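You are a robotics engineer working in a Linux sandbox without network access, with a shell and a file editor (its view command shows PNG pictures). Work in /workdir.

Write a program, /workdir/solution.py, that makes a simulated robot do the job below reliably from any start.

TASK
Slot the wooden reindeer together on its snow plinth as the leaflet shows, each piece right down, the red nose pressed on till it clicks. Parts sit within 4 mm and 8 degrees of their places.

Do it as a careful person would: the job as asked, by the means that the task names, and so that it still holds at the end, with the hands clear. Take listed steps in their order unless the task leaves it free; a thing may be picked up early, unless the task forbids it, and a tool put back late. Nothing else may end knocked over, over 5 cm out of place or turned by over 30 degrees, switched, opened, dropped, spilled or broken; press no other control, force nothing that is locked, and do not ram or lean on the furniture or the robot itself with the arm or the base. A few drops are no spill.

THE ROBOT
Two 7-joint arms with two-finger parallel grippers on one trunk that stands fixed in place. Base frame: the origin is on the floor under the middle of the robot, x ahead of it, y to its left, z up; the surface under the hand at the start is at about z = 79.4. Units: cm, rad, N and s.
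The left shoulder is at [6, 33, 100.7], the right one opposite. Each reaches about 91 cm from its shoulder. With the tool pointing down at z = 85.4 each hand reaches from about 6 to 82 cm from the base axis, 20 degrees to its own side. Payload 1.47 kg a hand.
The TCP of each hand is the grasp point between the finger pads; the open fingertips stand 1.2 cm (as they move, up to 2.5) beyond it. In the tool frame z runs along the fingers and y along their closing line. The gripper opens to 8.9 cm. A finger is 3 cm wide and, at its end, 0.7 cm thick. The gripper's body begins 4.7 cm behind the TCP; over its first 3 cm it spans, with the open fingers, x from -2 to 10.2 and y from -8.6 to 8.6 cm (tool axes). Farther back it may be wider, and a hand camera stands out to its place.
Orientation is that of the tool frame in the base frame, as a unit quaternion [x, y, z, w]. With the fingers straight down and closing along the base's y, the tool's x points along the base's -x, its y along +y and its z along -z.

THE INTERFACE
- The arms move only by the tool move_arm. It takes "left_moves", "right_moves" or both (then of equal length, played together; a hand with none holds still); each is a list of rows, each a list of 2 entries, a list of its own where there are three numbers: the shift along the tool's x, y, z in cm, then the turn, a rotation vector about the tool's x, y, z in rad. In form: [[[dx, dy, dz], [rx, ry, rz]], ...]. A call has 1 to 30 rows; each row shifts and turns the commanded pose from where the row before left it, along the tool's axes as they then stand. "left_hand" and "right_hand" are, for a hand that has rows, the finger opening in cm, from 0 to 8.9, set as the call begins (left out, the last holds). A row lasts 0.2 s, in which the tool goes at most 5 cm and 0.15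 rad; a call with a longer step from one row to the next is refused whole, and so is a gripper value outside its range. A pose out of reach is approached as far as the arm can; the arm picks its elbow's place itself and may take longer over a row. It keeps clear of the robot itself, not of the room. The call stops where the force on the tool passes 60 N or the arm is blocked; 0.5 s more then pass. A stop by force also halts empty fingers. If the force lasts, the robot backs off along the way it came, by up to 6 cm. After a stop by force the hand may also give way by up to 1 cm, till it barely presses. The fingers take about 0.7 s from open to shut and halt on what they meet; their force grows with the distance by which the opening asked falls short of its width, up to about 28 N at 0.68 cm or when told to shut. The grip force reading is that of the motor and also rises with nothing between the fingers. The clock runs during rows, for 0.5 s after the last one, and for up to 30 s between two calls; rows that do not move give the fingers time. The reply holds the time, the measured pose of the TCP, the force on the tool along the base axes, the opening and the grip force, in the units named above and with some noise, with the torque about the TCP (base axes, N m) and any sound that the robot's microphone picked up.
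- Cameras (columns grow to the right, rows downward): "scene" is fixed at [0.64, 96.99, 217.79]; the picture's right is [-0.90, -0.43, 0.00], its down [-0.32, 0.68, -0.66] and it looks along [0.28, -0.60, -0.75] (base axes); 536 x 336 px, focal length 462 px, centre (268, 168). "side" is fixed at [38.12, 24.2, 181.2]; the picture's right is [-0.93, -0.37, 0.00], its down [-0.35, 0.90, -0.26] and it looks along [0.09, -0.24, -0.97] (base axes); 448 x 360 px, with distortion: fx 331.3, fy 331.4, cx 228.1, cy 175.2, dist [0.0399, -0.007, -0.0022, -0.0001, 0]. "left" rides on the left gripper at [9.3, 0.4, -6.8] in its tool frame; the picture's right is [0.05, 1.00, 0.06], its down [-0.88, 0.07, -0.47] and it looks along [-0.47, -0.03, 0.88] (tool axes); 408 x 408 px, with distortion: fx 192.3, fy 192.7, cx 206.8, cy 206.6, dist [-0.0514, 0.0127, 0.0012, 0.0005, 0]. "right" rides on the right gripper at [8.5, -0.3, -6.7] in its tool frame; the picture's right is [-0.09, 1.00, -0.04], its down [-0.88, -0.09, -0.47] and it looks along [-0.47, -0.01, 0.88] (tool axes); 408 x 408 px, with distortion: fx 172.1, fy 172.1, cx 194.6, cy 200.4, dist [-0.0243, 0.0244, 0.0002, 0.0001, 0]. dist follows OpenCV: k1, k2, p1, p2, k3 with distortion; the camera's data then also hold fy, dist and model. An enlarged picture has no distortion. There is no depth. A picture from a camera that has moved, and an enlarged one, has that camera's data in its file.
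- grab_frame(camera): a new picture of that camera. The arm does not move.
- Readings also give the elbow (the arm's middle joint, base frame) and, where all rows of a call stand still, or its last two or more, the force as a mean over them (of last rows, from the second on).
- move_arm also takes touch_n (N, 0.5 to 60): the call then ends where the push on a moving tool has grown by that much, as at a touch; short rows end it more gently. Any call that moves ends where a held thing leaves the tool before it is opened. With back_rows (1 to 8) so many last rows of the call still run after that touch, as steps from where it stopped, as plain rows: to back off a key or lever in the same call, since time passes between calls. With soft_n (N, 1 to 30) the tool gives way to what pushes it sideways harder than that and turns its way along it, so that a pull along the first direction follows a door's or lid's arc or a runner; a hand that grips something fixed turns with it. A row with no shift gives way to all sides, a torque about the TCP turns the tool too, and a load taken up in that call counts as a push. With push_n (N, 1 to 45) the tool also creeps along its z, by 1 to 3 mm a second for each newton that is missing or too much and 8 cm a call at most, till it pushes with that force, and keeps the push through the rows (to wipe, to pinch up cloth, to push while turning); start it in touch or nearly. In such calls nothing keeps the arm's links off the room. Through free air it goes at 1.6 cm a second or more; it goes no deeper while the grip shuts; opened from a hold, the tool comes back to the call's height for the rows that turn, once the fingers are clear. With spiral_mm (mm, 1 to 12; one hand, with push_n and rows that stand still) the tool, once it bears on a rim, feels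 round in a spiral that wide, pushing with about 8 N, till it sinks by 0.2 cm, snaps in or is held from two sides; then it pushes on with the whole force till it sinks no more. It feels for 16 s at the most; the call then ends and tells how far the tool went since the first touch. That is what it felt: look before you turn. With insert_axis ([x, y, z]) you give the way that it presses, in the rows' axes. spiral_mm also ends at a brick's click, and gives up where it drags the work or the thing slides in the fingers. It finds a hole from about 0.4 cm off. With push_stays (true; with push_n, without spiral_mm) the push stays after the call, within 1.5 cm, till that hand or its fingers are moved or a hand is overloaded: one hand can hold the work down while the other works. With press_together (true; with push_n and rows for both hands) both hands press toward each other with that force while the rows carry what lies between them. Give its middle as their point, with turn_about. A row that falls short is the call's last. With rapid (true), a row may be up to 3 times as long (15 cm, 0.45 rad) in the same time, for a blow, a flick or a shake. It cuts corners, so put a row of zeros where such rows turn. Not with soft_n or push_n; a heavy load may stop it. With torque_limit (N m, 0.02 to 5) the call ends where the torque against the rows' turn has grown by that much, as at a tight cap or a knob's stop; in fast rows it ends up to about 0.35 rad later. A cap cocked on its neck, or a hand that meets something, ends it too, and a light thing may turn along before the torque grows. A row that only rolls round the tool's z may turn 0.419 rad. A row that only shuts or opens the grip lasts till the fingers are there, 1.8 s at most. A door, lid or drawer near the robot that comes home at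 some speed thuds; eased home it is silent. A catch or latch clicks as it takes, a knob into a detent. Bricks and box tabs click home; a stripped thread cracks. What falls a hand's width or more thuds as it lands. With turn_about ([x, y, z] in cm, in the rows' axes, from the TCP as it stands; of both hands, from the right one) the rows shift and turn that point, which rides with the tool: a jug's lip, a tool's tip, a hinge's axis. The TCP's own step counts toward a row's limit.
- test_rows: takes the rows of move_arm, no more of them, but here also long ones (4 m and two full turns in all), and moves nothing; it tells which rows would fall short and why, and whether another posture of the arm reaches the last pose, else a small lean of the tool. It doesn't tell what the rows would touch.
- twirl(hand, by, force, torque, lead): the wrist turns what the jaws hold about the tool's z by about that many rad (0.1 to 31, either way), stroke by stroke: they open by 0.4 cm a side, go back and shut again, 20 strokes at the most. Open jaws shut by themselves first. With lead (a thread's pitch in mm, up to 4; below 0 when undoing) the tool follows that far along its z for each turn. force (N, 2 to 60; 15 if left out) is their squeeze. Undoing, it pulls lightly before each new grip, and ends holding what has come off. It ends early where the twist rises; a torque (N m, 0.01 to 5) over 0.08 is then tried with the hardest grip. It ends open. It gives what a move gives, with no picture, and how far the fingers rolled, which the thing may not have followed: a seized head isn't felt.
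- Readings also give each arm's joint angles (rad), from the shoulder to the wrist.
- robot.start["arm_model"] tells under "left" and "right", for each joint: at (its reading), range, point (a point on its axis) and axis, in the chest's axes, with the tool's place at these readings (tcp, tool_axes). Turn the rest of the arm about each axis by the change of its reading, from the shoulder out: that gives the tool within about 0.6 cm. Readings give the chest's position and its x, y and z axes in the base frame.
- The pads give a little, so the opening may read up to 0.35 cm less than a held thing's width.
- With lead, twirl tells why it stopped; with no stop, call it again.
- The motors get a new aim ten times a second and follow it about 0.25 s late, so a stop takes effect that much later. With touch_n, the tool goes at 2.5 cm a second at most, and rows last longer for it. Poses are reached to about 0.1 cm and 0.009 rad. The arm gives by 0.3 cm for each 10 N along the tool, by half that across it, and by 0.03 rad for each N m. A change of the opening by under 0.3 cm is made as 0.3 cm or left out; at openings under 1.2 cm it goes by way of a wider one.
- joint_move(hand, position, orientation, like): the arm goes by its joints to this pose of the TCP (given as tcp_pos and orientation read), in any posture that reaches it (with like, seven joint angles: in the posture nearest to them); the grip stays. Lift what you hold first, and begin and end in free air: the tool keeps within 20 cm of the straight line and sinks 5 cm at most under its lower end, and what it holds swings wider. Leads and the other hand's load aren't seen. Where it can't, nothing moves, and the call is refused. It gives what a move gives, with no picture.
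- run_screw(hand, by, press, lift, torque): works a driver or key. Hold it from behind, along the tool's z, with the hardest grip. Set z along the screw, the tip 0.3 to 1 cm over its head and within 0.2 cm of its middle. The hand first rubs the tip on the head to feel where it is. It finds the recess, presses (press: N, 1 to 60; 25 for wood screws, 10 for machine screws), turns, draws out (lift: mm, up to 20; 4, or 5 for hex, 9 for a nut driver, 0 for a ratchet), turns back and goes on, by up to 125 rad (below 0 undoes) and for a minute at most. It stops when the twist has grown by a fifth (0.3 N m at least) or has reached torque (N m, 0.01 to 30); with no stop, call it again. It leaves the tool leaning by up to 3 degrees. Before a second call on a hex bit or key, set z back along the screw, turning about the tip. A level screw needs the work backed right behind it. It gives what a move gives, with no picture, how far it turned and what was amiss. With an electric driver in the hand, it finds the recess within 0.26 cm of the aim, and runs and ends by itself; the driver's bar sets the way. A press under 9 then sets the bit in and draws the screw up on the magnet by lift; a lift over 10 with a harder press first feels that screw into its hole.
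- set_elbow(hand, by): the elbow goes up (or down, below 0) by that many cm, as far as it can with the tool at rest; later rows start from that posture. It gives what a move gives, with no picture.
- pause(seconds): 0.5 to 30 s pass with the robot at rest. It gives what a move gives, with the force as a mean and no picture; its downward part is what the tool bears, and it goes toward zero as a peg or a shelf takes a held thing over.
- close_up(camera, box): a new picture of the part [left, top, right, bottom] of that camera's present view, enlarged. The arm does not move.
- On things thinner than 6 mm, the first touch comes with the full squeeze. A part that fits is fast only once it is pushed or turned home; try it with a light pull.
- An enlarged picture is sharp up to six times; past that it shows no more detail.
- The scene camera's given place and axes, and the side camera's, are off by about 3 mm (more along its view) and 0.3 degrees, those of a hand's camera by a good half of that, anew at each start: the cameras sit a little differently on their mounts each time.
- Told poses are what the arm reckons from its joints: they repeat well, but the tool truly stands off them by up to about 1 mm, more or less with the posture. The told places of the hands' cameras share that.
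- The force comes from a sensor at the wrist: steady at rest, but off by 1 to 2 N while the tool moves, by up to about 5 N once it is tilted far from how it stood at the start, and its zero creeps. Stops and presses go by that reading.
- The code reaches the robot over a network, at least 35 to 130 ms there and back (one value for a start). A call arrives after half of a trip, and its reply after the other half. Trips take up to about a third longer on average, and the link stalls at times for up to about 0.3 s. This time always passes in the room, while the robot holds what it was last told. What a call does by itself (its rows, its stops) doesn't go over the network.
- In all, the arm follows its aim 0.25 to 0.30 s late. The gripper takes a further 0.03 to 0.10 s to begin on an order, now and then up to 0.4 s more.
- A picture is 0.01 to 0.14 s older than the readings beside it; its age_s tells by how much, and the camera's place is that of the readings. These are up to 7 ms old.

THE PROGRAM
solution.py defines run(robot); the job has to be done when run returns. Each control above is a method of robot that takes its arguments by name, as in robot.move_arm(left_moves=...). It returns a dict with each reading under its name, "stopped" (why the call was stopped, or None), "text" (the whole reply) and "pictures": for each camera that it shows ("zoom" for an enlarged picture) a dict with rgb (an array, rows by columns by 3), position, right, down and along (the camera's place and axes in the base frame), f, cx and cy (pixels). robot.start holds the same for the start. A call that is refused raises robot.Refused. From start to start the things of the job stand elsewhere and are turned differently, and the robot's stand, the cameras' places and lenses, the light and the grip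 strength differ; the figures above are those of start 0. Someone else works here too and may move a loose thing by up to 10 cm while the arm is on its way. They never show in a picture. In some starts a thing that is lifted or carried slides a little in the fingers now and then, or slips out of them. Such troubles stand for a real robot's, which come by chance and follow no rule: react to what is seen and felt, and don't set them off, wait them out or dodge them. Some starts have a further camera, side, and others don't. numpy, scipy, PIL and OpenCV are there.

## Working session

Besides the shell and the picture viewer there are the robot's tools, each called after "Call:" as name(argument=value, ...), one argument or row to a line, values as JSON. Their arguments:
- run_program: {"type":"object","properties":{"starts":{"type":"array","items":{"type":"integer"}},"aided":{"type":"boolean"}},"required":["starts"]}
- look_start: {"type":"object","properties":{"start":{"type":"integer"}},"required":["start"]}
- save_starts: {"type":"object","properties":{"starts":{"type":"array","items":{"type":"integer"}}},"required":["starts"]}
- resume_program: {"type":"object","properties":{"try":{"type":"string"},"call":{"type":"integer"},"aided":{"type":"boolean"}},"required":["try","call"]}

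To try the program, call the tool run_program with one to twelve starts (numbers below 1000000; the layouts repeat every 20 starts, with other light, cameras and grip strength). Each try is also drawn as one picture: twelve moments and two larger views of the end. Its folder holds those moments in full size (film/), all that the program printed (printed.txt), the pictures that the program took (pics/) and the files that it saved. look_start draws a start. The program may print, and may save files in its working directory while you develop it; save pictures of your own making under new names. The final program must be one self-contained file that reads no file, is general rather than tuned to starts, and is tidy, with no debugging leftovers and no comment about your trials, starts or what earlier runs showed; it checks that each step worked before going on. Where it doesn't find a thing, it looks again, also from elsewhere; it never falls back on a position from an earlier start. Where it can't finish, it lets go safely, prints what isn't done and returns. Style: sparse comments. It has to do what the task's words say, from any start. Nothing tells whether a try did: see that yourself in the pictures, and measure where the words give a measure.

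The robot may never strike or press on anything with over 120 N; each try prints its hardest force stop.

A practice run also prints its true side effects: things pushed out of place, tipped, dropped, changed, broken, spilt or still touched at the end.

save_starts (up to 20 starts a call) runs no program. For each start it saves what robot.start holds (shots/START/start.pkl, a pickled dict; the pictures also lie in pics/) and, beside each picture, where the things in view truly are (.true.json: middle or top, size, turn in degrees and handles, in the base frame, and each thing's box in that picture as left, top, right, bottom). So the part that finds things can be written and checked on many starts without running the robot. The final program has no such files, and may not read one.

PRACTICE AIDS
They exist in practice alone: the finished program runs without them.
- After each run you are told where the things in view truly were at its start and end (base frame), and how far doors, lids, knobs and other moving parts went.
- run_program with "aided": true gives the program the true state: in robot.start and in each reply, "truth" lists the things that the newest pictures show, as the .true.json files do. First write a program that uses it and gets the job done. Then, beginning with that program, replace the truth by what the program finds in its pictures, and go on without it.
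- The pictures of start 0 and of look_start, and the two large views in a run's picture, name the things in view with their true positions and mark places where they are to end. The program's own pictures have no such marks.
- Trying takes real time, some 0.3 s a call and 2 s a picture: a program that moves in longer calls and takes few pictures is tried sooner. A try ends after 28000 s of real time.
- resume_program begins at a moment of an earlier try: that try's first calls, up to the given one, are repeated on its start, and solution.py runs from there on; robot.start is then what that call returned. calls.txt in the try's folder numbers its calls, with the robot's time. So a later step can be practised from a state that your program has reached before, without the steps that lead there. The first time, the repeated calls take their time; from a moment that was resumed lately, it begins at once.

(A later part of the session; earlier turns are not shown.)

```bash
cd /workdir && cat src/p_build.py
```

```text
# ---------------------------------------------------------------- building

class Builder(Handler):
    def supports(self, step):
        kind = 'legs' if step.kind == 'body' else 'body'
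        return [self.plinth] if step.kind == 'legs' else [part for part in self.built if part.kind == kind]

    def seat(self, step):
        """Where a step's part belongs, going by the latest sight of what bears it."""
        supports = self.supports(step)
        if step.kind != 'body':
            return pose(supports[0].at([step.x, 0, step.z]), supports[0].T[:3, :3] @ rot(UP * np.pi / 2))
        front, back = (legs.at([0, 0, step.z + 3]) for legs in supports)
        ahead = unit((front - back) * [1, 1, 0])
        up = sum(legs.T[:3, 2] for legs in supports)
        up = unit(up - ahead * (up @ ahead))
        return pose((front + back) / 2 - up * 3 * self.stretch[1], pointing(up, ahead))

    def seats(self, step, grasp):
        """The ways round in which a part fits. On the snout the fingers have to close across the body."""
        turn = np.arctan2(-grasp.hand[1, 1], grasp.hand[0, 1]) if step.kind == 'nose' else 0.0
        seat = self.seat(step)
        return [seat @ pose(R=rot(UP * (turn + more))) for more in (0.0, np.pi)[:1 + (step.kind != 'body')]]

    def misfit(self, step, part):
        """How far a part is from its seat: sideways, upward, and the angle."""
        seat = self.seat(step)
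        x, y, z = apply(inverse(seat), part.at(UP * step.entry / 2)) - UP * step.entry / 2 * self.stretch[1]
        if step.kind == 'nose':
            return np.hypot(x, y), z, 0.0
        return np.hypot(x, y), z, min(apart(T, part.T)[1] for T in self.seats(step, None))

    def sits(self, step, part):
        aside, up, angle = self.misfit(step, part)
        note('SEATED', step.name, aside, up, np.degrees(angle))  #D
        return aside < 0.3 and up < 0.22 and angle < 0.08

    def joint(self, step):
        """Points round the place where a step's part meets its support."""
        long = 7.5 if step.kind == 'body' else 3.2
        corners = np.meshgrid([-long, long], [-2, 2], [step.entry - 2, step.entry + 5])
        return apply(self.seat(step), np.stack(corners, -1).reshape(-1, 3))

    def fit_supports(self, step, pictures):
        """Follows the reindeer, which slides easily, and then the pieces that bear this step's part."""
        supports, whole = self.supports(step), [self.plinth, *self.built]
        self.set_plinth(self.plinth.T)
        olds = [s.T for s in supports]  #D
        cameras = [place_knob(pictures[0], 0.05), place_knob(pictures[1], 0.08)]
        fit(pictures, supports, self.things(), [pose_knob(whole, [0.3, 0.3, 0, 0, 0, 0.02])] + cameras,
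            (0.6, 0.4, 0.25))
        spread = [0.1, 0.1, 0, 0, 0, 0.01] if step.kind == 'legs' else [0.1, 0.1, 0.08, 0.012, 0.004, 0.006]
        traces = fit(pictures, supports, self.things(), [pose_knob([s], spread) for s in supports] + cameras,
                     (0.25, 0.12, 0.07))
        note('  support', shot('support', pictures, supports), [(t.count, round(float(agreement([t])), 2)) for t in traces], [six(o, s.T) for o, s in zip(olds, supports)], pictures[1].offset)  #D
        return agreement(traces) > 0.6

    def measure(self, arm, step, part):
        """Fits a part and its support to both hands' pictures. Tells for each whether the pictures agree."""
        pictures = [hand.look(self.joint(step), 1.5) for hand in (arm, arm.other)]
        support = self.fit_supports(step, pictures)
        if arm in self.held:
            return support, self.fit_load(arm, pictures)
        spread = [0.3, 0.3, 0.3, 0, 0, 0] if part.kind == 'nose' else [0.2, 0.2, 0.4, 0.04, 0.05, 0.04]
        nudges = [(UP * height, NONE) for height in (-0.8, 0.8, -1.6, 1.6, -2.6, 2.6)]
        return support, self.fit_piece(part, pictures, pose(part.middle, part.T[:3, :3]), spread, nudges)

    def observe(self, arm, step, part):
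        """Measures, looking again from elsewhere while the pictures leave doubt."""
        for sides in ((0.35, 0.6), (1.2, 1.0), (0.0, 0.8), None):
            support, piece = self.measure(arm, step, part)
            if support and piece:
                return
            if sides:
                self.watch(arm.other, self.joint(step), [arm.q], sides + (0.8, 0.5))
                if not support:
                    self.refind_plinth([hand.look() for hand in self.arms])
        raise Trouble('the %s and its place were not both seen' % step.name)

    def insert(self, step, part, arm, goal):
        """Carries the part over its seat, lines it up by sight and lowers it by feel."""
        entry = step.entry * self.stretch[1]

        def hand(height, twist=0.0):
            grasp = self.held[arm][1]
            return self.seats(step, grasp)[goal] @ pose(UP * height, rot(UP * twist)) @ grasp.hand

        self.reach(arm, arm.chain.eased(hand(entry + 2.0), 0.06))
        if not arm.other.watching:
            self.watch(arm.other, self.joint(step), [arm.q])
        for twist in (0.0, 0.0, 0.012, -0.012, 0.024, -0.024)[:2 if step.kind == 'nose' else 6]:
            for _ in range(4):
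                self.observe(arm, step, part)
                distance, angle = apart(arm.T, hand(entry + 0.7, twist))
                if distance < 0.25 and angle < 0.03:
                    break
                if distance > 4:
                    self.reach(arm, hand(entry + 2.0))
                else:
                    self.go(arm, hand(entry + 0.7, twist), step=1.0, turn=0.06, rest=2)
            # short steps let each reading take out the arm's slack
            for height in (0.4, 0.15):
                self.go(arm, hand(entry + height, twist), step=0.15, touch_n=2.5)
            if step.kind == 'nose':
                self.go(arm, hand(0.2), step=0.15, touch_n=2.0)
            else:
                for force in (4, 9):
                    self.go(arm, hand(-0.4, twist), step=0.25, touch_n=force)
                    if not 0.2 < self.misfit(step, part)[1] < entry - 0.1:
                        break
            note('down', np.array(self.misfit(step, part)))  #D
            if self.misfit(step, part)[1] < max(0.45, entry - 0.9):
                return
            self.go(arm, shifted(arm.T, UP * 1.5), step=0.6, rest=2)
        raise Trouble('the %s did not go in' % step.name)

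    def fingertips_on(self, point, arms, others=()):
        """An arm and a pose that set shut fingertips on a point of the reindeer from above."""
        points = self.obstacles()
        points = points[points[:, 2] > point[2] + 0.3]

        def terms(arm, T, cost):
            yield cost + 0.3 * (arm is not arms[0]) + 0.1 * apart(arm.T, T)[1]
            yield 2 * self.effort(arm, T, 6.0, 0.0) if room(T, 0.0, UP, points) > 0.1 else np.inf
            yield np.inf if others and self.gap(arm, arm.chain.posture(T)[0], others) < 0 else 0.0

        candidates = []
        for arm, turn, tilt in product(arms, np.arange(4) * np.pi / 2, (0.0, 0.1, 0.2, 0.4)):
            for lean in (0.0, -0.3, 0.3):
                R = self.plinth.T[:3, :3] @ rot([tilt, lean, 0]) @ pointing(-UP, heading(turn))
                T = pose(point - fingertip(0) * R[:, 2], R)
                candidates.append(((arm, T), terms(arm, T, 2 * tilt + 6 * abs(lean) + 0.5 * abs(np.cos(turn)))))
        best = first(cheapest(candidates))
        if best is None:
            raise Trouble('no hand can press there')
        return best

    @property
    def rump(self):
        return self.supports(STEPS[-1])[0].at([-LEG_X, 0, BACK_HIGH])

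    def press(self, step, part, arm):
        """Pushes a piece right down with shut fingertips."""
        rim, up = part.plate.points, self.misfit(step, part)[1]
        point = part.at(UP * rim[np.abs(rim[:, 0]) < PAD, 1].max())
        if step.kind == 'legs' and self.supports(STEPS[-1]):
            point = self.rump + UP * up
        arm, T = self.fingertips_on(point, [arm, arm.other])
        self.reach(arm, shifted(T, 2 * UP), 0.0)
        arm.move(shifted(T, -UP * (up + 0.7)), step=0.2, touch_n=18)
        arm.move(shifted(arm.T, 5 * UP), step=1.5)
        part.T = shifted(part.T, -UP * up / 2)
        self.watch(arm.other, self.joint(step), [arm.q])
        return arm

    def click_nose(self, part, clicks):
        """Presses the nose home while the other hand holds the rump down against the leverage."""
        presser, helper = self.right, self.left
        presser.busy = helper.busy = False
        top = self.fingertips_on(part.middle + UP * NOSE_RADIUS * self.stretch[1], [presser])[1]
        rump = self.fingertips_on(self.rump, [helper], [presser.chain.posture(top)[0]])[1]
        self.reach(presser, shifted(top, 2 * UP), 0.0)
        presser.busy = True
        self.reach(helper, shifted(rump, 2 * UP), 0.0)
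        helper.move(shifted(rump, -0.4 * UP), step=0.2, touch_n=2.5)
        rump = helper.T
        helper.push(rump, 12, push_stays=True)
        presser.move(shifted(top, -0.4 * UP), step=0.2, touch_n=3)
        top = presser.T
        for force in (6, 10, 14, 18, 22, 26, 30, 34, 38, 42, 45, 45):
            if self.clicks > clicks:
                break
            helper.push(rump, max(12, force), push_stays=True)
            presser.push(top, force)
            note('nose', force, presser.force, helper.force, presser.T[:3, 3] - top[:3, 3], helper.T[:3, 3] - rump[:3, 3])  #D
        for arm in (presser, helper):
            arm.move(shifted(arm.T, 5 * UP), step=0.4)
        self.watch(helper, self.joint(STEPS[3]), [presser.q])
        return self.clicks > clicks

    @property
    def clicks(self):
        return self.left.clicks + self.right.clicks

    def take(self, step, part, plan):
        """Sets the other hand to watch the seat, out of the way, and takes the part."""
        arm, grasp = plan.arm, plan.grasp
        pick, put = (T @ grasp.hand for T in (part.T, self.seats(step, grasp)[plan.goal]))
        route = [arm.chain.posture(arm.chain.eased(T, CANT))[0] for T in (pick, put)]
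        route += arm.chain.postures(raised(pick, put[2, 3] + 8), shifted(put, 8 * UP), 4)
        self.watch(arm.other, self.joint(step), route)
        self.pick(part, plan)

    def take_nose(self, planner):
        """Takes up a nose whose hole may point anywhere. None where it first had to be laid down turned."""
        plan = planner.direct() or first(planner.plans(planner.grasps, self.arms, puts=False))
        if plan is None:
            raise Trouble('no grasp was found for the nose')
        self.pick(planner.part, plan)
        plan.arm.busy = True
        self.find_hole(plan.arm)
        return first(planner.plans([self.held[plan.arm][1]], [plan.arm], picks=False))

    def fetch(self, step, again):
        """Gets a part for this step into a hand, in a grasp that suits its seat."""
        if all(part.T is None for part in self.loose if part.kind == step.kind) or self.disturbed:
            self.search(step.kind)
        parts = [part for part in self.loose if part.kind == step.kind and part.T is not None]
        planners = []
        for part in sorted(parts, key=lambda part: np.linalg.norm(part.middle - self.plinth.middle)):
            self.settle(part)
            planners.append(Planner(self, part, lambda grasp: self.seats(step, grasp)))
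        if step.kind == 'nose' and (again or parts[0].T[2, 2] < 0.99):
            return parts[0], self.take_nose(planners[0])
        for planner in planners:
            plan = planner.direct()
            if plan is not None:
                self.take(step, planner.part, plan)
                return planner.part, plan
        for planner in planners if step.kind != 'nose' else ():
            passing = planner.passing()
            if passing is not None:
                self.pass_over(planner.part, *passing)
                return planner.part, passing[1]
        return parts[0], None

    def attempt(self, step, again):
        part, plan = self.fetch(step, again)
        if plan is None:
            raise Trouble('no grasp suits the %s' % step.name)
        arm, clicks = plan.arm, self.clicks
        arm.busy = True
        try:
            self.insert(step, part, arm, plan.goal)
            self.release(arm)
        except Lost:
            if np.linalg.norm((self.last_seen[step.kind] - self.seat(step)[:3, 3])[:2]) > 4:
                raise
            # it may have fallen into its seat
            part.T = self.seat(step)
            arm.move(shifted(arm.T, 4 * UP), opening=OPEN, rest=2)
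            self.watch(arm.other, self.joint(step), [arm.q])
        try:
            self.observe(arm, step, part)
        except Trouble:
            raise self.lost(part, 'is not in its place') from None
        if step.kind == 'nose':
            if self.misfit(step, part)[0] > 0.35 or not any(self.click_nose(part, clicks) for _ in range(2)):
                raise Trouble('the nose did not click')
            arm = self.right
            self.built[part] = inverse(self.plinth.T) @ self.seat(step)
            self.observe(arm, step, part)
        self.press_home(step, part, arm)

    def press_home(self, step, part, arm):
        """Presses a measured part until it is seen to sit right, and counts it as built."""
        for presses in range(3):
            if self.sits(step, part):
                self.built[part] = inverse(self.plinth.T) @ part.T
                return
            if presses < 2 and step.kind != 'nose' and self.misfit(step, part)[0] < 0.6:
                arm.busy = False
                arm = self.press(step, part, arm)
                self.observe(arm, step, part)
        raise Trouble('the %s does not sit right' % step.name)

    def review(self, count):
        """Looks over the first steps again and presses down what has risen."""
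        points = np.vstack([part.outline() for part in self.built])
        for arm in self.arms:
            self.watch(arm, points)
        for step, part in list(zip(STEPS, self.built))[:count]:
            if all(self.measure(self.right, step, part)) and not self.sits(step, part):
                self.watch(self.left, self.joint(step), [self.right.q], (0.35, 0.6, 0.8))
                self.observe(self.right, step, part)
                self.press_home(step, part, self.right)
                for arm in self.arms:
                    self.watch(arm, points)

    def free_hands(self):
        for arm in self.arms:
            arm.busy = False
        for arm in list(self.held):
            with suppress(Lost):
                self.put_down(arm)

    def build(self, step):
        for tries in range(TRIES):
            try:
                if tries and self.supports(STEPS[-1]):
                    self.review(3)
                if len(self.built) == STEPS.index(step):
                    self.attempt(step, tries > 0)
                return
            except Trouble:
                note('TROUBLE', sys.exc_info()[1])  #D
                if tries == TRIES - 1:
                    raise
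            finally:
                self.free_hands()


def run(robot):
    builder = Builder(robot)
    try:
        builder.survey()
        for step in STEPS:
            builder.build(step)
        builder.review(len(STEPS))
        print('The reindeer is built.')
    except Trouble as trouble:
        undone = [step.name for step in STEPS[len(builder.built):]] or ['the last check']
        print('Not done: %s (%s).' % (', '.join(undone), trouble))
    if builder.board.T is not None:
        builder.free_hands()
        for arm in builder.arms:
            builder.park(arm)
```

```bash
cd /workdir && cat src/n_scout.py src/k_grasp.py dev.py t4.py
```

```text
# ---------------------------------------------------------------- finding everything

class Scout(Bench):
    def find_plinth(self):
        found = [oval for data in self.robot.start['pictures'].values() for oval in ovals(Picture(data))]
        high = max(arm.T[2, 3] for arm in self.arms)
        for x, y in ((38, 22), (46, 16), (32, 16), (52, 30)):
            for arm in sorted(self.arms, key=lambda a: a.out * a.T[1, 3]):
                arm.jump(pose([x, arm.out * y, high], pointing(-UP, heading(np.pi))))
            if match_ovals(found) is None:
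                for camera in self.robot.start['pictures']:
                    found += ovals(Picture(self.robot.grab_frame(camera=camera)['pictures'][camera]))
            if match_ovals(found) is not None:
                self.plinth.T, self.stretch[:] = match_ovals(found)
                self.board.T = self.plinth.T
                return
        raise Trouble('the plinth was not found')

    def photograph(self, arm, zone):
        """Three pictures of a zone of the board."""
        grid = np.meshgrid(np.linspace(*zone[:2], 4), np.linspace(*zone[2:], 3), [0, 8])
        points = self.board.at(np.stack(grid, -1).reshape(-1, 3))
        u, v = np.clip(np.mean(zone[:2]), -24, 24), np.mean(zone[2:])
        return [self.look_from(arm, points, [u + arm.out * aside, v - back, high])
                for aside, back, high in ((0, 3, 38), (12, 19, 32), (-12, 19, 32))]

    def survey(self):
        """Finds the plinth and the parts, the kit's stretch, and how the hand cameras truly sit."""
        self.find_plinth()
        rim, close, wide = self.plinth.outline(), [], []
        for arm, zone in zip(self.arms, ZONES):
            close.append(self.look_from(arm, rim, [-2 * arm.out, -9, 26]))
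            R = pointing(-UP, self.board.T[:3, 0] * arm.out)
            if self.travel(arm, pose(self.board.at([-3 * arm.out, -2, 27]) - R @ arm.mount[:3, 3], R), rest=2):
                close.append(arm.look(rim, 0.8))
            close.append(self.look_from(arm, rim, [-24 * arm.out, -19, 22]))
            wide.append(self.photograph(arm, zone))

        plinth, level = self.plinth, [1, 1, 1, 0, 0, 0.05]
        plinth.T, self.stretch[:] = match_ovals([oval for p in close for oval in ovals(p)]) or (plinth.T, self.stretch)
        fit(close, [plinth], [plinth], [pose_knob([plinth], level), stretch_knob(self.stretch, [0.05, 0.03])],
            (0.8, 0.5, 0.3))
        cameras = [mount_knob(arm) for arm in self.arms] + [place_knob(picture) for picture in close]
        traces = fit(close, [plinth], [plinth], [pose_knob([plinth], level), stretch_knob(self.stretch, [0.05, 0.03])]
                     + cameras)
        if agreement(traces) < 0.6:
            raise Trouble('the plinth was not recognised')
        self.board.T = plinth.T
        self.holders = [Thing('holder', holder(length), self.stretch, pose(self.board.at([u, v, 0]), plinth.T[:3, :3]))
                        for u, v, length in HOLDERS]
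        for pictures, zone in zip(wide, ZONES):
            self.identify(pictures, zone, fallen=False)
        found = [part for part in self.parts if part.T is not None and part.kind != 'nose']
        for part in found:
            self.settle(part)
        knobs = [pose_knob([part], [0.3, 0.3, 0.01, 0.01, 0.003, 0.05]) for part in found]
        knobs += [pose_knob([plinth], [0.1, 0.1, 0, 0, 0, 0.01])]
        knobs += [place_knob(picture) for picture in sum(wide, [])] + [stretch_knob(self.stretch, [0.01, 0.04])]
        traces = fit(close + sum(wide, []), found + [plinth], self.things(), knobs + cameras)
        note('survey', shot('survey', close + sum(wide, []), self.things()), self.stretch * 100, [(p.kind, round(float(agreement(traces, p)), 2)) for p in found], [a.correction[:3, 3] for a in self.arms])  #D

    def guesses(self, part, evidence, zone, fallen):
        """Batches of poses to try, the likeliest kind of pose first, each with how far off they may be."""
        if part.kind == 'nose':
            places = red_balls(evidence, self.things([part]), NOSE_RADIUS * self.stretch[0])
            yield [pose(place - UP * NOSE_FLAT * self.stretch[1]) for place in places], [0.5, 0.5, 0.5, 0, 0, 0]
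            return
        # the second scan also counts the pixels of the holders, behind which a small part can all but vanish
        scan, rescan = (Scan(part, evidence, self.things(but), self.board, np.add(zone, [-6, 6, -6, 6]))
                        for but in ([part], [part] + self.holders))
        upright, anyhow = [0.5, 0.5, 0.1, 0.03, 0.01, 0.1], [0.7, 0.7, 0.7, 0.2, 0.2, 0.2]
        yield [thing.T for thing, (u, v, _) in zip(self.holders, HOLDERS)
               if zone[0] < u < zone[1] and zone[2] < v < zone[3] and part.kind != 'body'], upright
        for poses in (scan.standing, rescan.standing):
            yield [T for score, T in poses() if score > 0.3], upright
        for poses in (scan.lying, rescan.lying, scan.leaning) if fallen else ():
            yield [T for score, T in poses() if score > 0.2], anyhow

    def identify(self, pictures, zone, fallen):
        """Looks in the pictures for each part whose place is not known."""
        evidence = [Evidence(picture, self.board) for picture in pictures]
        absent = set()
        for part in self.parts:
            if part.T is not None or part.kind in absent:
                continue
            best = (0.62 if part.kind == 'nose' else 0.7, None)
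            for poses, spread in self.guesses(part, evidence, zone, fallen):
                for part.T in poses:
                    traces = fit(pictures, [part], self.things(), [pose_knob([part], spread, pose(part.middle))],
                                 (spread[0], 0.45, 0.3, 0.15, 0.08))
                    shown = sorted(agreement([trace]) for trace in traces)
                    merit = agreement(traces, least=len(part.plate.points))
                    if len(shown) > 1 and shown[-2] > 0.5 and merit > best[0]:
                        best = (merit, part.T)
                if best[0] > 0.8:
                    break
            part.T = best[1]
            if part.T is None:
                absent.add(part.kind)
            elif part.kind == 'nose':
                spot_hole(part, pictures)
            if part.T is not None: note('found' if not fallen else 'FOUND', part.kind, best[0], apply(inverse(self.board.T), part.middle), 'y', self.board.T[:3, :3].T @ part.T[:3, 1], 'z', self.board.T[:3, :3].T @ part.T[:3, 2], off(part))  #D

    def search(self, kind):
        """Looks for a loose part of this kind, first where it was last seen, then all over the board."""
        zones = [MIDDLE_ZONE, *ZONES]
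        if kind in self.last_seen:
            u, v = apply(inverse(self.board.T), self.last_seen[kind])[:2] / self.stretch[0]
            zones = [(u - 12, u + 12, v - 12, min(v + 12, 14))] + sorted(zones, key=lambda z: abs(z[0] + z[1] - 2 * u))
        missing = [part for part in self.parts if part.kind == kind and part.T is None]
        for zone in zones:
            arm = self.left if self.board.at([np.mean(zone[:2]), np.mean(zone[2:]), 0])[1] > 0 else self.right
            pictures = self.photograph(arm, zone)
            for part in self.loose:
                if part.T is not None and not self.confirm(part, pictures):
                    self.lose(part)
            self.identify(pictures, zone, fallen=True)
            note('search', kind, np.array(zone), shot('search', pictures, self.loose))  #D
            self.disturbed = False
            if all(part.T is not None for part in missing):
                return
        if all(part.T is None for part in self.loose if part.kind == kind):
            raise Trouble('the %s was not found' % kind)

    def refind_plinth(self, pictures):
        """Looks for the plinth, with all that stands on it, round where it was."""
        whole, before = [self.plinth, *self.built], self.plinth.T
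        u, v = apply(inverse(self.board.T), before[:3, 3])[:2] / self.stretch[0]
        scan = Scan(self.plinth, [Evidence(picture, self.board) for picture in pictures], self.things(whole),
                    self.board, (u - 13, u + 13, v - 13, v + 13))
        best = (0.6, before)
        for T in [before] + [T for _, T in scan.standing()]:
            self.set_plinth(T if T[:3, 0] @ before[:3, 0] > 0 else T @ pose(R=rot(UP * np.pi)))
            merit = agreement(fit(pictures, [self.plinth], self.things(), [pose_knob(whole, [1, 1, 0, 0, 0, 0.1])],
                                  (1.0, 0.6, 0.3, 0.15)))
            best = max(best, (merit, self.plinth.T), key=lambda v: v[0])
        self.set_plinth(best[1])
        note('refind', best[0], six(before, best[1]), shot('refind', pictures, [self.plinth]))  #D

    def set_plinth(self, T):
        self.plinth.T = T
        for part, place in self.built.items():
            part.T = T @ place

    def settle(self, part):
        """Takes a part that is nearly upright or flat on the ground to be just so."""
        middle, points = part.middle, part.outline()
        if np.ptp(self.floor(points)) > 0 and part.kind != 'nose':
            return
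        for axis in (part.T[:3, 2], part.T[:3, 1], -part.T[:3, 1]):
            if axis[2] > np.cos(0.05):
                part.T = pose(middle, rot(np.cross(axis, UP))) @ pose(-middle) @ part.T
        low = part.outline()[:, 2].min() - self.floor(middle[None])[0]
        if abs(low) < 0.3:
            part.T = shifted(part.T, -low * UP)

    def confirm(self, part, pictures):
        """Refines a loose part's pose. False where the pictures show that it is no longer there."""
        before, frame = part.T, pose(part.middle)
        spread = [0.2, 0.2, 0.08] + ([0, 0, 0] if part.kind == 'nose' else [0.01, 0.01, 0.03])
        traces = fit(pictures, [part], self.things(), [pose_knob([part], spread, frame)])
        note('confirm', part.kind, shot('confirm', pictures, [part]), agreement(traces), [t.count for t in traces], six(before, part.T))  #D
        if agreement(traces) > 0.5:
            return True
        part.T = before
        return sum(trace.count for trace in traces) < 20


# ---------------------------------------------------------------- grasps

# hand: the tool's pose in the part's axes; wide and loose: the openings before the grip and after it.
Grasp = namedtuple('Grasp', 'cost by hand width wide loose')
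PAD = 1.5


def face_grasps(part):
    """Grips on the two faces of a plate, with the fingers leaning in its plane."""
    cells = part.plate.area * part.stretch
    balance, width = cells[:, 0].mean(), THICK * part.stretch[0]
    grasps = []
    for lean in (0.0, 0.25, -0.25, 0.5, -0.5, 0.8, -0.8, 1.15, -1.15, 1.55, -1.55, 2.3, -2.3, np.pi):
        side, ahead = np.array([np.cos(lean), 0, np.sin(lean)]), np.array([np.sin(lean), 0, -np.cos(lean)])
        across, along = cells @ side[::2], cells @ ahead[::2]
        for offset in np.arange(np.ceil(across.min() * 3), across.max() * 3) / 3:
            under = np.abs(across - offset) < PAD
            for depth in along[under].min() + np.array([0.9, 1.3, 1.7, 2.2, 2.8, 3.5]):
                pad = cells[under & (along < depth)]
                area, lever = 0.09 * len(pad), abs(pad[:, 0].mean() - balance)
                if area < 1.5 or lever > 3.5:
                    continue
                cost = 3 / area + 0.2 * lever / np.sqrt(pad.var(0).sum()) + 0.6 * abs(lean)
                place = offset * side + (depth - fingertip(width)) * ahead
                grasps += [Grasp(cost, 'faces', pose(place, pointing(ahead, sign * side)), width, 2.0, 1.3)
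                           for sign in (-1, 1)]
    return grasps


def pinches(across, along, middle, reach):
    """Where pads that reach so far to either side of `middle` can pinch an outline: low, high, flaw."""
    away = np.abs(along - middle)
    core = np.sort(across[away < 0.6 * reach])
    for run in np.split(core, np.flatnonzero(np.diff(core) > 1.6) + 1) + [core]:
        if len(run) < 2 or not 0.9 < run[-1] - run[0] < 8.6:
            continue
        near = (across > run[0] - 1.2) & (across < run[-1] + 1.2)
        slants, touches, ends = [], [], []
        for sign, end in ((-1, run[0]), (1, run[-1])):
            out = sign * (across - end)
            most = out[near & (away < reach)].max()
            slants.append(2.5 * (out[near & (away < reach + 0.4)].max() - most))
            touches.append(along[near & (away < reach) & (out > most - 0.05)])
            ends.append(end + sign * most)
        skew = max(0, touches[0].min() - touches[1].max(), touches[1].min() - touches[0].max()) / np.ptp(ends)
        if max(slants) < 0.3 and skew < 0.12 and np.ptp(ends) < 8.6:
            yield ends[0], ends[1], sum(slants) + 3 * skew, np.concatenate(touches).mean()


def edge_grasps(part):
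    """Grips on two cut edges of a plate that lies on its side. A leaning finger grips with its corner."""
    cells = part.plate.area * part.stretch
    points = np.vstack([part.plate.points * part.stretch, cells])
    down = np.array([0, -np.sign(part.T[2, 1]), 0])
    grasps = []
    for angle in np.arange(0, np.pi - 0.01, np.pi / 18):
        closing, strip = np.array([np.cos(angle), 0, np.sin(angle)]), np.array([-np.sin(angle), 0, np.cos(angle)])
        across, along = points @ closing[::2], points @ strip[::2]
        for middle in np.arange(along.min(), along.max(), 0.3):
            for reach, leans in ((PAD - 0.2, [0.0]), (0.5, [0.45, -0.45, 0.75, -0.75])):
                for low, high, flaw, touch in set(pinches(across, along, middle, reach)):
                    width, centre = high - low, closing * (low + high) / 2
                    lever = np.linalg.norm((centre + touch * strip)[::2] - cells.mean(0))
                    for lean in leans:
                        ahead = np.cos(lean) * down + np.sin(lean) * strip
                        side = np.cos(lean) * strip - np.sin(lean) * down
                        # the middle of the pad's rounded corner, or of its end
                        corner = centre + middle * strip + (THICK / 2 * part.stretch[0] - 0.08 - 0.35) * down
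                        place = corner + np.sign(lean) * (PAD - 0.3) * side - (fingertip(width) - 0.35) * ahead
                        cost = 1.5 + 2 * flaw + 0.2 * lever + max(0, width - 7.6)
                        grasps += [Grasp(cost, 'edges', pose(place, pointing(ahead, sign * side)), width,
                                         min(width + 1.0, OPEN), min(width + 0.8, OPEN)) for sign in (-1, 1)]
    return grasps


def ball_grasps(part):
    """Grips on the nose's equator, with the fingers closing across its hole."""
    radius, grasps = NOSE_RADIUS * part.stretch[0], []
    level = np.arctan2(part.T[2, 1], part.T[2, 0])
    for spin in level + np.arange(0, 2 * np.pi - 0.01, np.pi / 8):
        for lean in np.arange(-10, 11) * np.pi / 10:
            R = rot(UP * spin) @ pointing(-UP, heading(0)) @ rot([0, lean, 0])
            for aside in (0.0, 0.45, -0.45, 0.9, -0.9):
                place = UP * NOSE_FLAT * part.stretch[1] - R @ [aside, 0, fingertip(2 * radius) - 0.55]
                grasps.append(Grasp(1.2 * abs(lean) + 0.6 * abs(aside), 'ball', pose(place, R), 2 * radius,
                                    2 * radius + 1.2, 2 * radius + 0.8))
    return grasps


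def grasps_of(part):
    if part.kind == 'nose':
        grasps = ball_grasps(part)
    else:
        flatness = abs(part.T[2, 1])
        grasps = (face_grasps(part) if flatness < 0.93 else []) + (edge_grasps(part) if flatness > 0.4 else [])
    return sorted((g for g in grasps if (part.T @ g.hand)[2, 2] < -0.35), key=lambda g: g.cost)


def way_in(T):
    """The direction, about upward, along which the open fingers come and go."""
    return unit(UP - T[2, 1] * T[:3, 1])


def room(T, opening, way, points):
    """The hand's least clearance on its way to T."""
    points = points[np.linalg.norm(points - apply(T, [2, 0, -12]), axis=1) < 28]
    least = hand_clearance(T, opening, points)
    for back in (1.0, 2.2, 3.6, 5.2, 7.5):
        if least > 0:
            least = min(least, hand_clearance(shifted(T, back * way), opening, points))
    return least




import pickle, time, sys, traceback
np.set_printoptions(precision=2, suppress=True, linewidth=250)
LOG, FITS, NOW = [], [], dict(t=0, truth=None, b=None)
def note(*a):
    a = [round(float(x), 2) if isinstance(x, (float, np.floating)) else x for x in a]
    with open('notes.txt', 'a') as f: print('%6.1f' % NOW['t'], *a, file=f)
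def heard(arm, control, arguments, reply):
    NOW['t'] = reply['time']; NOW['truth'] = reply.get('truth')
    extra = [l for l in reply['text'].split('\n') if not l.startswith(('time', 'left_', 'right_', 'chest', 'left joints', 'right joints'))]
    if reply['stopped'] or any(w in reply['text'].lower() for w in ('click', 'thud', 'sound', 'heard')):
        note('   !', arm.side, control, arm.force, ' | '.join(extra).replace('the force on the tool changed by as much as was asked', 'touch').replace("; the commanded pose now lies on the row's line, as far along as the tool got", '')[:300])
def keep(p):
    p.n = len(LOG); LOG.append(p); p.t = NOW['t']; return p
def shot(tag, pictures, targets):
    b = NOW['b']; things = b.things()
    FITS.append(dict(tag=tag, t=NOW['t'], pics=[(p.n, p.T) for p in pictures], things=[(t.kind, t.T.copy(), t in targets) for t in things], stretch=b.stretch.copy(), truth=NOW['truth']))
    return '#%d' % (len(FITS) - 1)
def dump():
    pickle.dump(dict(fits=FITS, log=[dict(jpg=cv2.imencode('.png', p.rgb)[1], f=p.f, centre=p.centre, told=p.told, side=p.arm.side, hands=p.hands, tag=p.t) for p in LOG]), open('log.pkl', 'wb'))
def six(A, B):
    D = inverse(A) @ B
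    return np.r_[D[:3, 3], np.degrees(rotvec(D))]
NAMES={'legs':'pair of legs','rib':'reindeer rib','saddle':'red saddle','tail':'white tail','ears':'pair of ears','antlers':'pair of antlers','body':'reindeer body','nose':'red nose','plinth':'snow plinth'}
def off(part):
    c = [t for t in NOW['truth'] or [] if t['name'] == NAMES[part.kind]]
    if not c: return ''
    c = min(c, key=lambda t: np.linalg.norm(part.middle - t['centre']))
    return ('true', part.middle - c['centre'], c['tilt'])
def down(yaw, lean=0.0): return pointing(-UP, heading(yaw)) @ rot([0, -lean, 0])
_run = run
def run(robot):
    try: _run(robot)
    except Exception: note(traceback.format_exc()); print(traceback.format_exc().strip().split('\n')[-1][:100])
    finally: dump()
from lib import *
def off(p): return ''
class FakeRobot:
    def __init__(s,n): s.start=start(n)
def rebuild(run,k,n):
    d,P=load(run);F,pics,th,tg=scene(d,P,k)
    b=Builder(FakeRobot(n));b.stretch[:]=F['stretch']
    F0=d['fits'][0];lv=lambda T:pose(T[:3,3],pointing(UP,T[:3,0]));b.board.T=lv(F0['things'][0][1]);b.plinth.T=lv(th[0].T)
    b.holders=[Thing('holder',t.plate,b.stretch,t.T) for t in th if t.kind=='holder']
    for t in th[10:]:
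        p=next(p for p in b.parts if p.kind==t.kind and p.T is None);p.T=t.T
    return b,pics
if __name__=='__main__':
    b,pics=rebuild('008_start3',12,3)
    legs=sorted([p for p in b.parts if p.kind=='legs'],key=lambda p:p.T[1,3]);b.built=legs+[b.parts[0]]
    b.choose(STEPS[3])
    rng=np.random.default_rng(0)
    for step in STEPS[4:]:
        part=next(p for p in b.loose if p.kind==step.kind)
        for yaw in (0,1.6,3.1,4.7):
            part.T=b.board.T@pose([-10,-13,.3*b.stretch[0]],rot(UP*yaw)@rot([np.pi/2,0,0]))@pose([0,0,-2.5])
            b.plan(part,lambda g:b.seats(step,g))
        part.T=b.seat(step);b.built.append(part)
```

```bash
cd /workdir && cat src/e_model.py | cut -c1-170; cat src/d_shapes.py | cut -c1-150
```

```text
# The holders on the board: place in the board's axes and length.
HOLDERS = [(-19, 5.5, 7.8), (-31, 5.5, 7.8), (22.25, 5.5, 17.9), (-19, -4, 6.0), (-31, -4, 6.0), (-25, -13.5, 6.8),
           (17, -14.5, 4.0), (31, -14.5, 4.4), (25, -5, 4.4)]
PEG, CLEARING = np.array([4.0, -15.0, 0.9]), np.array([-4.0, -12.5, 0.0])
HOLDER_WIDE, HOLDER_HIGH = 2.1, 1.2
BOARD = (-37.0, 39.0, -19.0, 10.0)
BOARD_THICK = 0.9
ZONES, MIDDLE_ZONE = [(-36, -14, -16, 9), (4, 37, -20, 8)], (-14, 14, -22, 8)
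SEARCH_ORDER = ['body', 'legs', 'legs', 'antlers', 'saddle', 'nose', 'rib', 'rib', 'ears', 'tail']

# The leaflet's steps: the part, its place on what bears it, and how far above that the two first meet.
Step = namedtuple('Step', 'name kind x z entry')
STEPS = [Step('front legs', 'legs', LEG_X, 0.6, 1.2), Step('hind legs', 'legs', -LEG_X, 0.6, 1.2),
         Step('body', 'body', 0.0, 7.8, 4.0), Step('nose', 'nose', 13.4, 10.42, 0.9),
         Step('front rib', 'rib', 2.6, 0.4, 4.8), Step('hind rib', 'rib', -2.6, 0.4, 4.6),
         Step('saddle', 'saddle', 0.0, 0.4, 4.6), Step('tail', 'tail', -7.2, 2.6, 2.45),
         Step('ears', 'ears', 7.0, 9.2, 2.5), Step('antlers', 'antlers', 9.3, 9.0, 2.7)]


def mirrored(half):
    return list(half) + [(-x, z) for x, z in reversed(half) if x > 0]


def rectangle(x, y, length, width):
    return [(x + a * length / 2, y + b * width / 2) for a, b in ((-1, -1), (1, -1), (1, 1), (-1, 1))]


class Plate:
    """Outlines (the first one anticlockwise, holes clockwise) drawn out along a third axis."""

    CELL = 0.02
    dark_cut = 1

    def __init__(self, loops, thick=THICK, lying=False, spacing=0.16):
        self.loops = [np.array(loop, float) for loop in loops]
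        self.half = thick / 2
        self.frame = pose([0, 0, self.half]) if lying else pose(R=rot([np.pi / 2, 0, 0]))
        self.low = np.r_[self.loops[0].min(0), -self.half]
        self.high = np.r_[self.loops[0].max(0), self.half]
        points, tangents = [], []
        for loop in self.loops:
            for a, b in zip(loop, np.roll(loop, -1, 0)):
                n = max(1, int(round(np.linalg.norm(b - a) / spacing)))
                points.append(a + np.outer((np.arange(n) + 0.5) / n, b - a))
                tangents.append(np.tile(unit(b - a), (n, 1)))
        self.points, self.tangents = np.vstack(points), np.vstack(tangents)
        self.normals = self.tangents[:, ::-1] * [1, -1]
        self.origin = self.low[:2] - 0.1
        self.mask = np.zeros(np.ceil((self.high[:2] + 0.1 - self.origin) / self.CELL).astype(int)[::-1], np.uint8)
        cv2.fillPoly(self.mask, [np.round((v - self.origin) / self.CELL).astype(np.int32) for v in self.loops], 1)
        depth = cv2.distanceTransform(self.mask, cv2.DIST_L2, 3)[7::15, 7::15] * self.CELL
        cells = np.argwhere(depth > 0)
        self.area = (cells[:, ::-1] * 15 + 7) * self.CELL + self.origin
        self.inner = self.area[depth[depth > 0] > 0.2]
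        self.corners = self.on_faces(self.loops[0])
        self.surface = self.on_faces(np.vstack([self.loops[0], self.points[::2], self.inner[::5]]))

    def on_faces(self, flat):
        return np.vstack([np.c_[flat, np.full(len(flat), sign * self.half)] for sign in (-1, 1)])

    @staticmethod
    def shadows(corners):
        """Polygons that cover the plate in a picture, from its corners' pixels."""
        a, b = np.split(corners, 2)
        return [a, b, *np.stack([a, b, np.roll(b, 1, 0), np.roll(a, 1, 0)], 1)]

    def covers(self, points):
        cell = ((points[..., :2] - self.origin) / self.CELL + 0.5).astype(int)
        rows, columns = self.mask.shape
        return self.mask[np.clip(cell[..., 1], 0, rows - 1), np.clip(cell[..., 0], 0, columns - 1)] > 0

    def hides(self, eye, points):
        """Which points the plate hides from the eye, all in the plate's axes."""
        way = unit(eye - points)
        near, far = box_span(points, way, self.low, self.high)
        near = np.maximum(near, 0.0)
        hit = far > near + 0.02
        steps = near[hit, None] + (far - near)[hit, None] * np.linspace(0.02, 0.98, 20)
        hit[hit] = self.covers(points[hit, None] + steps[..., None] * way[hit, None]).any(1)
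        return hit

    def face_points(self, eye):
        flat = self.inner[::max(1, len(self.inner) // 150)]
        return np.c_[flat, np.full(len(flat), np.sign(eye[2]) * (self.half + 0.02))]

    def edges(self, eye):
        """Edge points facing the eye: place, tangent, outward way, whether the face (not the cut) lies inside."""
        cut = ((eye[:2] - self.points) * self.normals).sum(1) > 0
        found = []
        for sign in (-1, 1):
            face = sign * eye[2] > self.half + 0.05 * np.linalg.norm(eye - (self.low + self.high) / 2)
            keep = cut | face
            zero = np.zeros(keep.sum())
            out = np.c_[self.normals[keep], zero] if face else np.c_[zero, zero, zero + sign]
            found.append((np.c_[self.points[keep], zero + sign * self.half], np.c_[self.tangents[keep], zero],
                          out, zero + face, np.c_[self.normals[keep], zero + sign]))
        loop = self.loops[0]
        before, after = unit(loop - np.roll(loop, 1, 0)), unit(np.roll(loop, -1, 0) - loop)
        shown = [((eye[:2] - loop) * t[:, ::-1] * [1, -1]).sum(1) > 0 for t in (before, after)]
        keep = (shown[0] != shown[1]) & (before[:, 0] * after[:, 1] > before[:, 1] * after[:, 0])
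        zero = np.zeros(keep.sum())
        out = np.where(shown[0][:, None], before, -after)[keep]
        for level in (-0.5, 0.0, 0.5):
            found.append((np.c_[loop[keep], zero + level * self.half], np.c_[zero, zero, zero + 1],
                          np.c_[out, zero], zero, np.c_[unit(before - after)[keep], zero]))
        return [np.concatenate(column) for column in zip(*found)]


class Ball:
    """The nose, with the mouth of its hole at the origin. It answers the same questions as a plate."""

    dark_cut = 0
    frame = np.eye(4)
    centre = UP * NOSE_FLAT
    low, high = centre - NOSE_RADIUS, centre + NOSE_RADIUS

    def __init__(self):
        self.ways = spiral(80)
        self.points = self.corners = self.surface = np.maximum(self.centre + NOSE_RADIUS * self.ways, [-9, -9, 0])

    @staticmethod
    def shadows(corners):
        return [cv2.convexHull(corners)]

    def hides(self, eye, points):
        way, towards = unit(eye - points), self.centre - points
        return ((towards * way).sum(1) > 0.12) & (np.linalg.norm(np.cross(towards, way), axis=1) < NOSE_RADIUS)

    def face_points(self, eye):
        facing = self.ways @ unit(eye - self.centre)
        return self.surface[(facing > 0.4) & (facing < 0.85) & (self.surface[:, 2] > 0.1)]

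    def edges(self, eye):
        sight = unit(eye - self.centre)
        angles = np.linspace(0, 2 * np.pi, 48, endpoint=False)
        out = np.c_[np.cos(angles), np.sin(angles)] @ pointing(sight, np.cross(sight, [1.0, 0.1, 0.0]))[:, :2].T
        out = out[out[:, 2] * NOSE_RADIUS > 0.05 - NOSE_FLAT]
        return [self.centre + NOSE_RADIUS * out, np.cross(sight, out), out, np.ones(len(out)), out]


def box_span(points, way, low, high):
    way = np.where(np.abs(way) < 1e-9, 1e-9, way)
    a, b = (low - points) / way, (high - points) / way
    return np.minimum(a, b).max(-1), np.maximum(a, b).min(-1)


def holder(length):
    plate = Plate([rectangle(0, 0, length, HOLDER_WIDE), rectangle(0, 0, length - 1.3, 0.8)[::-1]], HOLDER_HIGH, True, 0.3)
    plate.dark_cut = 0
    return plate


def make_plates():
    plates = {name: Plate([mirrored(half)]) for name, half in HALF_OUTLINES.items()}
    plates['body'], plates['nose'] = Plate([BODY_OUTLINE]), Ball()
    angles = np.linspace(0, 2 * np.pi, 96, endpoint=False)
    holes = [rectangle(a * LEG_X, b * HOLE_Y, 0.8, 1.5)[::-1] for a in (-1, 1) for b in (-1, 1)]
    plates['plinth'] = Plate([np.c_[10.8 * np.cos(angles), 6 * np.sin(angles)]] + holes, PLINTH_HIGH, True)
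    plates['board'] = Plate([[(BOARD[i], BOARD[j]) for i, j in ((0, 2), (1, 2), (1, 3), (0, 3))]], BOARD_THICK, True, 0.3)
    plates['board'].frame = pose(-UP * BOARD_THICK / 2)
    return plates


class Thing:
    """A plate at a pose. `stretch` (level, upright) is shared by the whole kit."""

    def __init__(self, kind, plate, stretch, T=None):
        self.kind, self.plate, self.stretch, self.T = kind, plate, stretch, T

    @property
    def scale(self):
        return self.stretch[[0, 0, 1]]

    @property
    def shaping(self):
        return np.diag(np.r_[self.scale, 1]) @ self.plate.frame

    @property
    def A(self):
        return self.T @ self.shaping

    def at(self, points):
        return apply(self.T, np.asarray(points, float) * self.scale)

    @property
    def middle(self):
        return apply(self.A, (self.plate.low + self.plate.high) / 2)

    def outline(self):
        return apply(self.A, self.plate.corners)

    def cloud(self):
        return apply(self.A, self.plate.surface)

    def hides(self, eye, points):
        back = inverse(self.A)
        return self.plate.hides(apply(back, eye), apply(back, points))


def fingertip(opening):
    """How far the fingertips stand beyond the TCP."""
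    return np.interp(opening, [0, 2.5, 4.5, 6.5, 8.9], [2.5, 2.5, 2.35, 2.0, 1.2])


def hand_boxes(opening):
    """The hand as boxes (low corner, high corner) in the tool's axes."""
    w, tip = opening / 2, fingertip(opening)
    boxes = [((-2.4, -5.3, -8), (2.4, 5.3, -4.5)), ((-3.9, -5.5, -30), (3.9, 5.5, -8)),
             ((-5.0, -2.0, -11), (0, 2.0, -6.0)), ((3, -0.9, -12), (8, 0.9, -7.8)),
             ((7.2, -2.0, -10.8), (11.8, 2.0, -5.6))]
    finger = [(1.35, 0.7, 0, 4.0), (1.55, 0.7, 0.2, 4.0), (0.95, 1.25, 0.9, 4.0), (1.6, 1.7, 3.9, 7.5),
              (1.0, 2.9, 4.7, 7.5), (1.0, 4.1, 5.6, 8.0), (1.0, min(5.4, 8.6 - w), 6.5, 9.5)]
    for half, thick, start, end in finger:
        boxes += [((-half, w, tip - end), (half, w + thick, tip - start)),
                  ((-half, -w - thick, tip - end), (half, -w, tip - start))]
    return np.array(boxes)


def hand_points(opening, across=2):
    shares = np.stack(np.meshgrid(np.linspace(0, 1, across), [0, 0.5, 1], [0, 0.35, 0.7, 1]), -1).reshape(-1, 1, 3)
    boxes = hand_boxes(opening)
    return (boxes[:, 0] + shares * (boxes[:, 1] - boxes[:, 0])).reshape(-1, 3)


def hand_hides(T, opening, eye, points):
    points = apply(inverse(T), points)
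    way = apply(inverse(T), eye) - points
    length = np.linalg.norm(way, axis=1)
    boxes = hand_boxes(opening)[:, :, None]
    near, far = box_span(points, way / length[:, None], boxes[:, 0] - [0.15, 0.03, 0.15],
                         boxes[:, 1] + [0.15, 0.03, 0.15])
    return ((far > np.maximum(near, 0)) & (far < length - 3)).any(0)


def hand_clearance(T, opening, points):
    points = apply(inverse(T), points)
    points = points[(np.abs(points - [3, 0, -12]) < [11, 11, 17]).all(1)]
    if not len(points):
        return 2.0
    boxes = hand_boxes(opening)[:, :, None]
    gap = np.maximum(boxes[:, 0] - points, points - boxes[:, 1])
    return min(2.0, (np.linalg.norm(np.maximum(gap, 0), axis=2) + np.minimum(gap.max(2), 0)).min())


def hand_lowest(T, opening):
    boxes = hand_boxes(opening)
    return T[2, 3] + (boxes * T[2, :3]).min(1).sum(1).min()


# ---------------------------------------------------------------- the kit
# Outlines in cm at nominal size, anticlockwise; the kit's true stretch is measured in the run.

THICK, PLINTH_HIGH, NOSE_RADIUS, NOSE_FLAT = 0.6, 1.8, 1.0, 0.8
LEG_X, HOLE_Y, BACK_HIGH = 5.2, 2.5, 5.0

HALF_OUTLINES = {
    'legs': [(0, 7.6), (0.8, 7.3), (1.5, 6.0), (1.85, 4.2), (1.85, 0.25), (2.0, 0), (3.05, 0), (3.2, 0.25),
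             (3.2, 1.7), (2.9, 4.2), (3.1, 8.0), (2.7, 10.3), (1.6, 11.8), (0.52, 11.8), (0.32, 11.5), (0.32, 9.8)],
    'rib': [(0.32, 2.8), (0.32, 0.3), (0.52, 0), (1.6, 0), (2.25, 1.1), (2.4, 2.6), (2.25, 4.0), (1.6, 5.2),
            (0.75, 5.78)],
    'saddle': [(0.32, 2.8), (0.32, 0.3), (0.52, 0), (2.05, 0), (2.65, 1.0), (2.8, 2.5), (2.7, 3.95),
               (2.0, 5.75), (0.85, 6.39)],
    'tail': [(0.32, 1.2), (0.32, 0.3), (0.52, 0), (1.2, 0), (1.39, 3.0), (1.0, 4.35), (0, 5.6)],
    'ears': [(0.32, 1.2), (0.32, 0.3), (0.52, 0), (1.42, 0), (1.48, 1.25), (2.5, 1.45), (3.6, 2.35), (4.02, 3.4),
             (3.9, 3.55), (2.8, 3.38), (1.12, 2.42), (0.82, 2.68)],
    'antlers': [(0.32, 1.4), (0.32, 0.3), (0.52, 0), (1.5, 0), (1.5, 2.05), (1.25, 2.6), (2.3, 3.9), (3.05, 4.95),
                (5.0, 5.5), (6.03, 7.1), (5.95, 7.5), (5.5, 7.5), (4.55, 6.1), (3.72, 5.9), (4.0, 7.5),
                (5.25, 8.55), (5.3, 9.0), (4.9, 9.15), (4.22, 8.7), (4.25, 9.35), (3.85, 9.68), (3.4, 9.4),
                (3.12, 7.85), (2.5, 8.5), (2.1, 8.5), (1.98, 8.1), (2.9, 6.85), (2.8, 6.3), (1.88, 4.95),
                (1.45, 5.9), (1.5, 7.1), (1.2, 7.35), (0.87, 7.15), (0.8, 5.7), (1.33, 4.2), (0.5, 3.15)],
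}
BODY_OUTLINE = [
    (-7.0, 0), (-5.72, 0), (-5.52, 0.3), (-5.52, 2.0), (-4.88, 2.0), (-4.88, 0.3), (-4.68, 0), (4.68, 0),
    (4.88, 0.3), (4.88, 2.0), (5.52, 2.0), (5.52, 0.3), (5.72, 0), (6.6, 0), (7.4, 0.45), (8.2, 2.4), (8.6, 5.4),
    (9.35, 7.75), (10.8, 8.25), (13.7, 8.6), (14.4, 9.4), (14.2, 10.42), (12.2, 10.42), (11.6, 10.8),
    (10.45, 11.65), (9.82, 11.7), (9.62, 11.4), (9.62, 10.4), (8.98, 10.4), (8.98, 11.4), (8.78, 11.7),
    (7.52, 11.7), (7.32, 11.4), (7.32, 10.4), (6.68, 10.4), (6.68, 11.4), (6.48, 11.7), (6.0, 11.6), (5.35, 7.5),
    (4.35, 5.6), (3.1, 5.2), (2.92, 4.9), (2.92, 3.2), (2.28, 3.2), (2.28, 4.7), (2.08, 5.0), (0.52, 5.0),
    (0.32, 4.7), (0.32, 3.2), (-0.32, 3.2), (-0.32, 4.7), (-0.52, 5.0), (-2.08, 5.0), (-2.28, 4.7), (-2.28, 3.2),
    (-2.92, 3.2), (-2.92, 4.7), (-3.12, 5.0), (-6.68, 5.05), (-6.88, 4.7), (-6.88, 3.8), (-7.52, 3.8),
    (-7.52, 4.7), (-7.7, 5.0), (-8.15, 4.8), (-8.62, 3.1), (-8.2, 0.9)]
```

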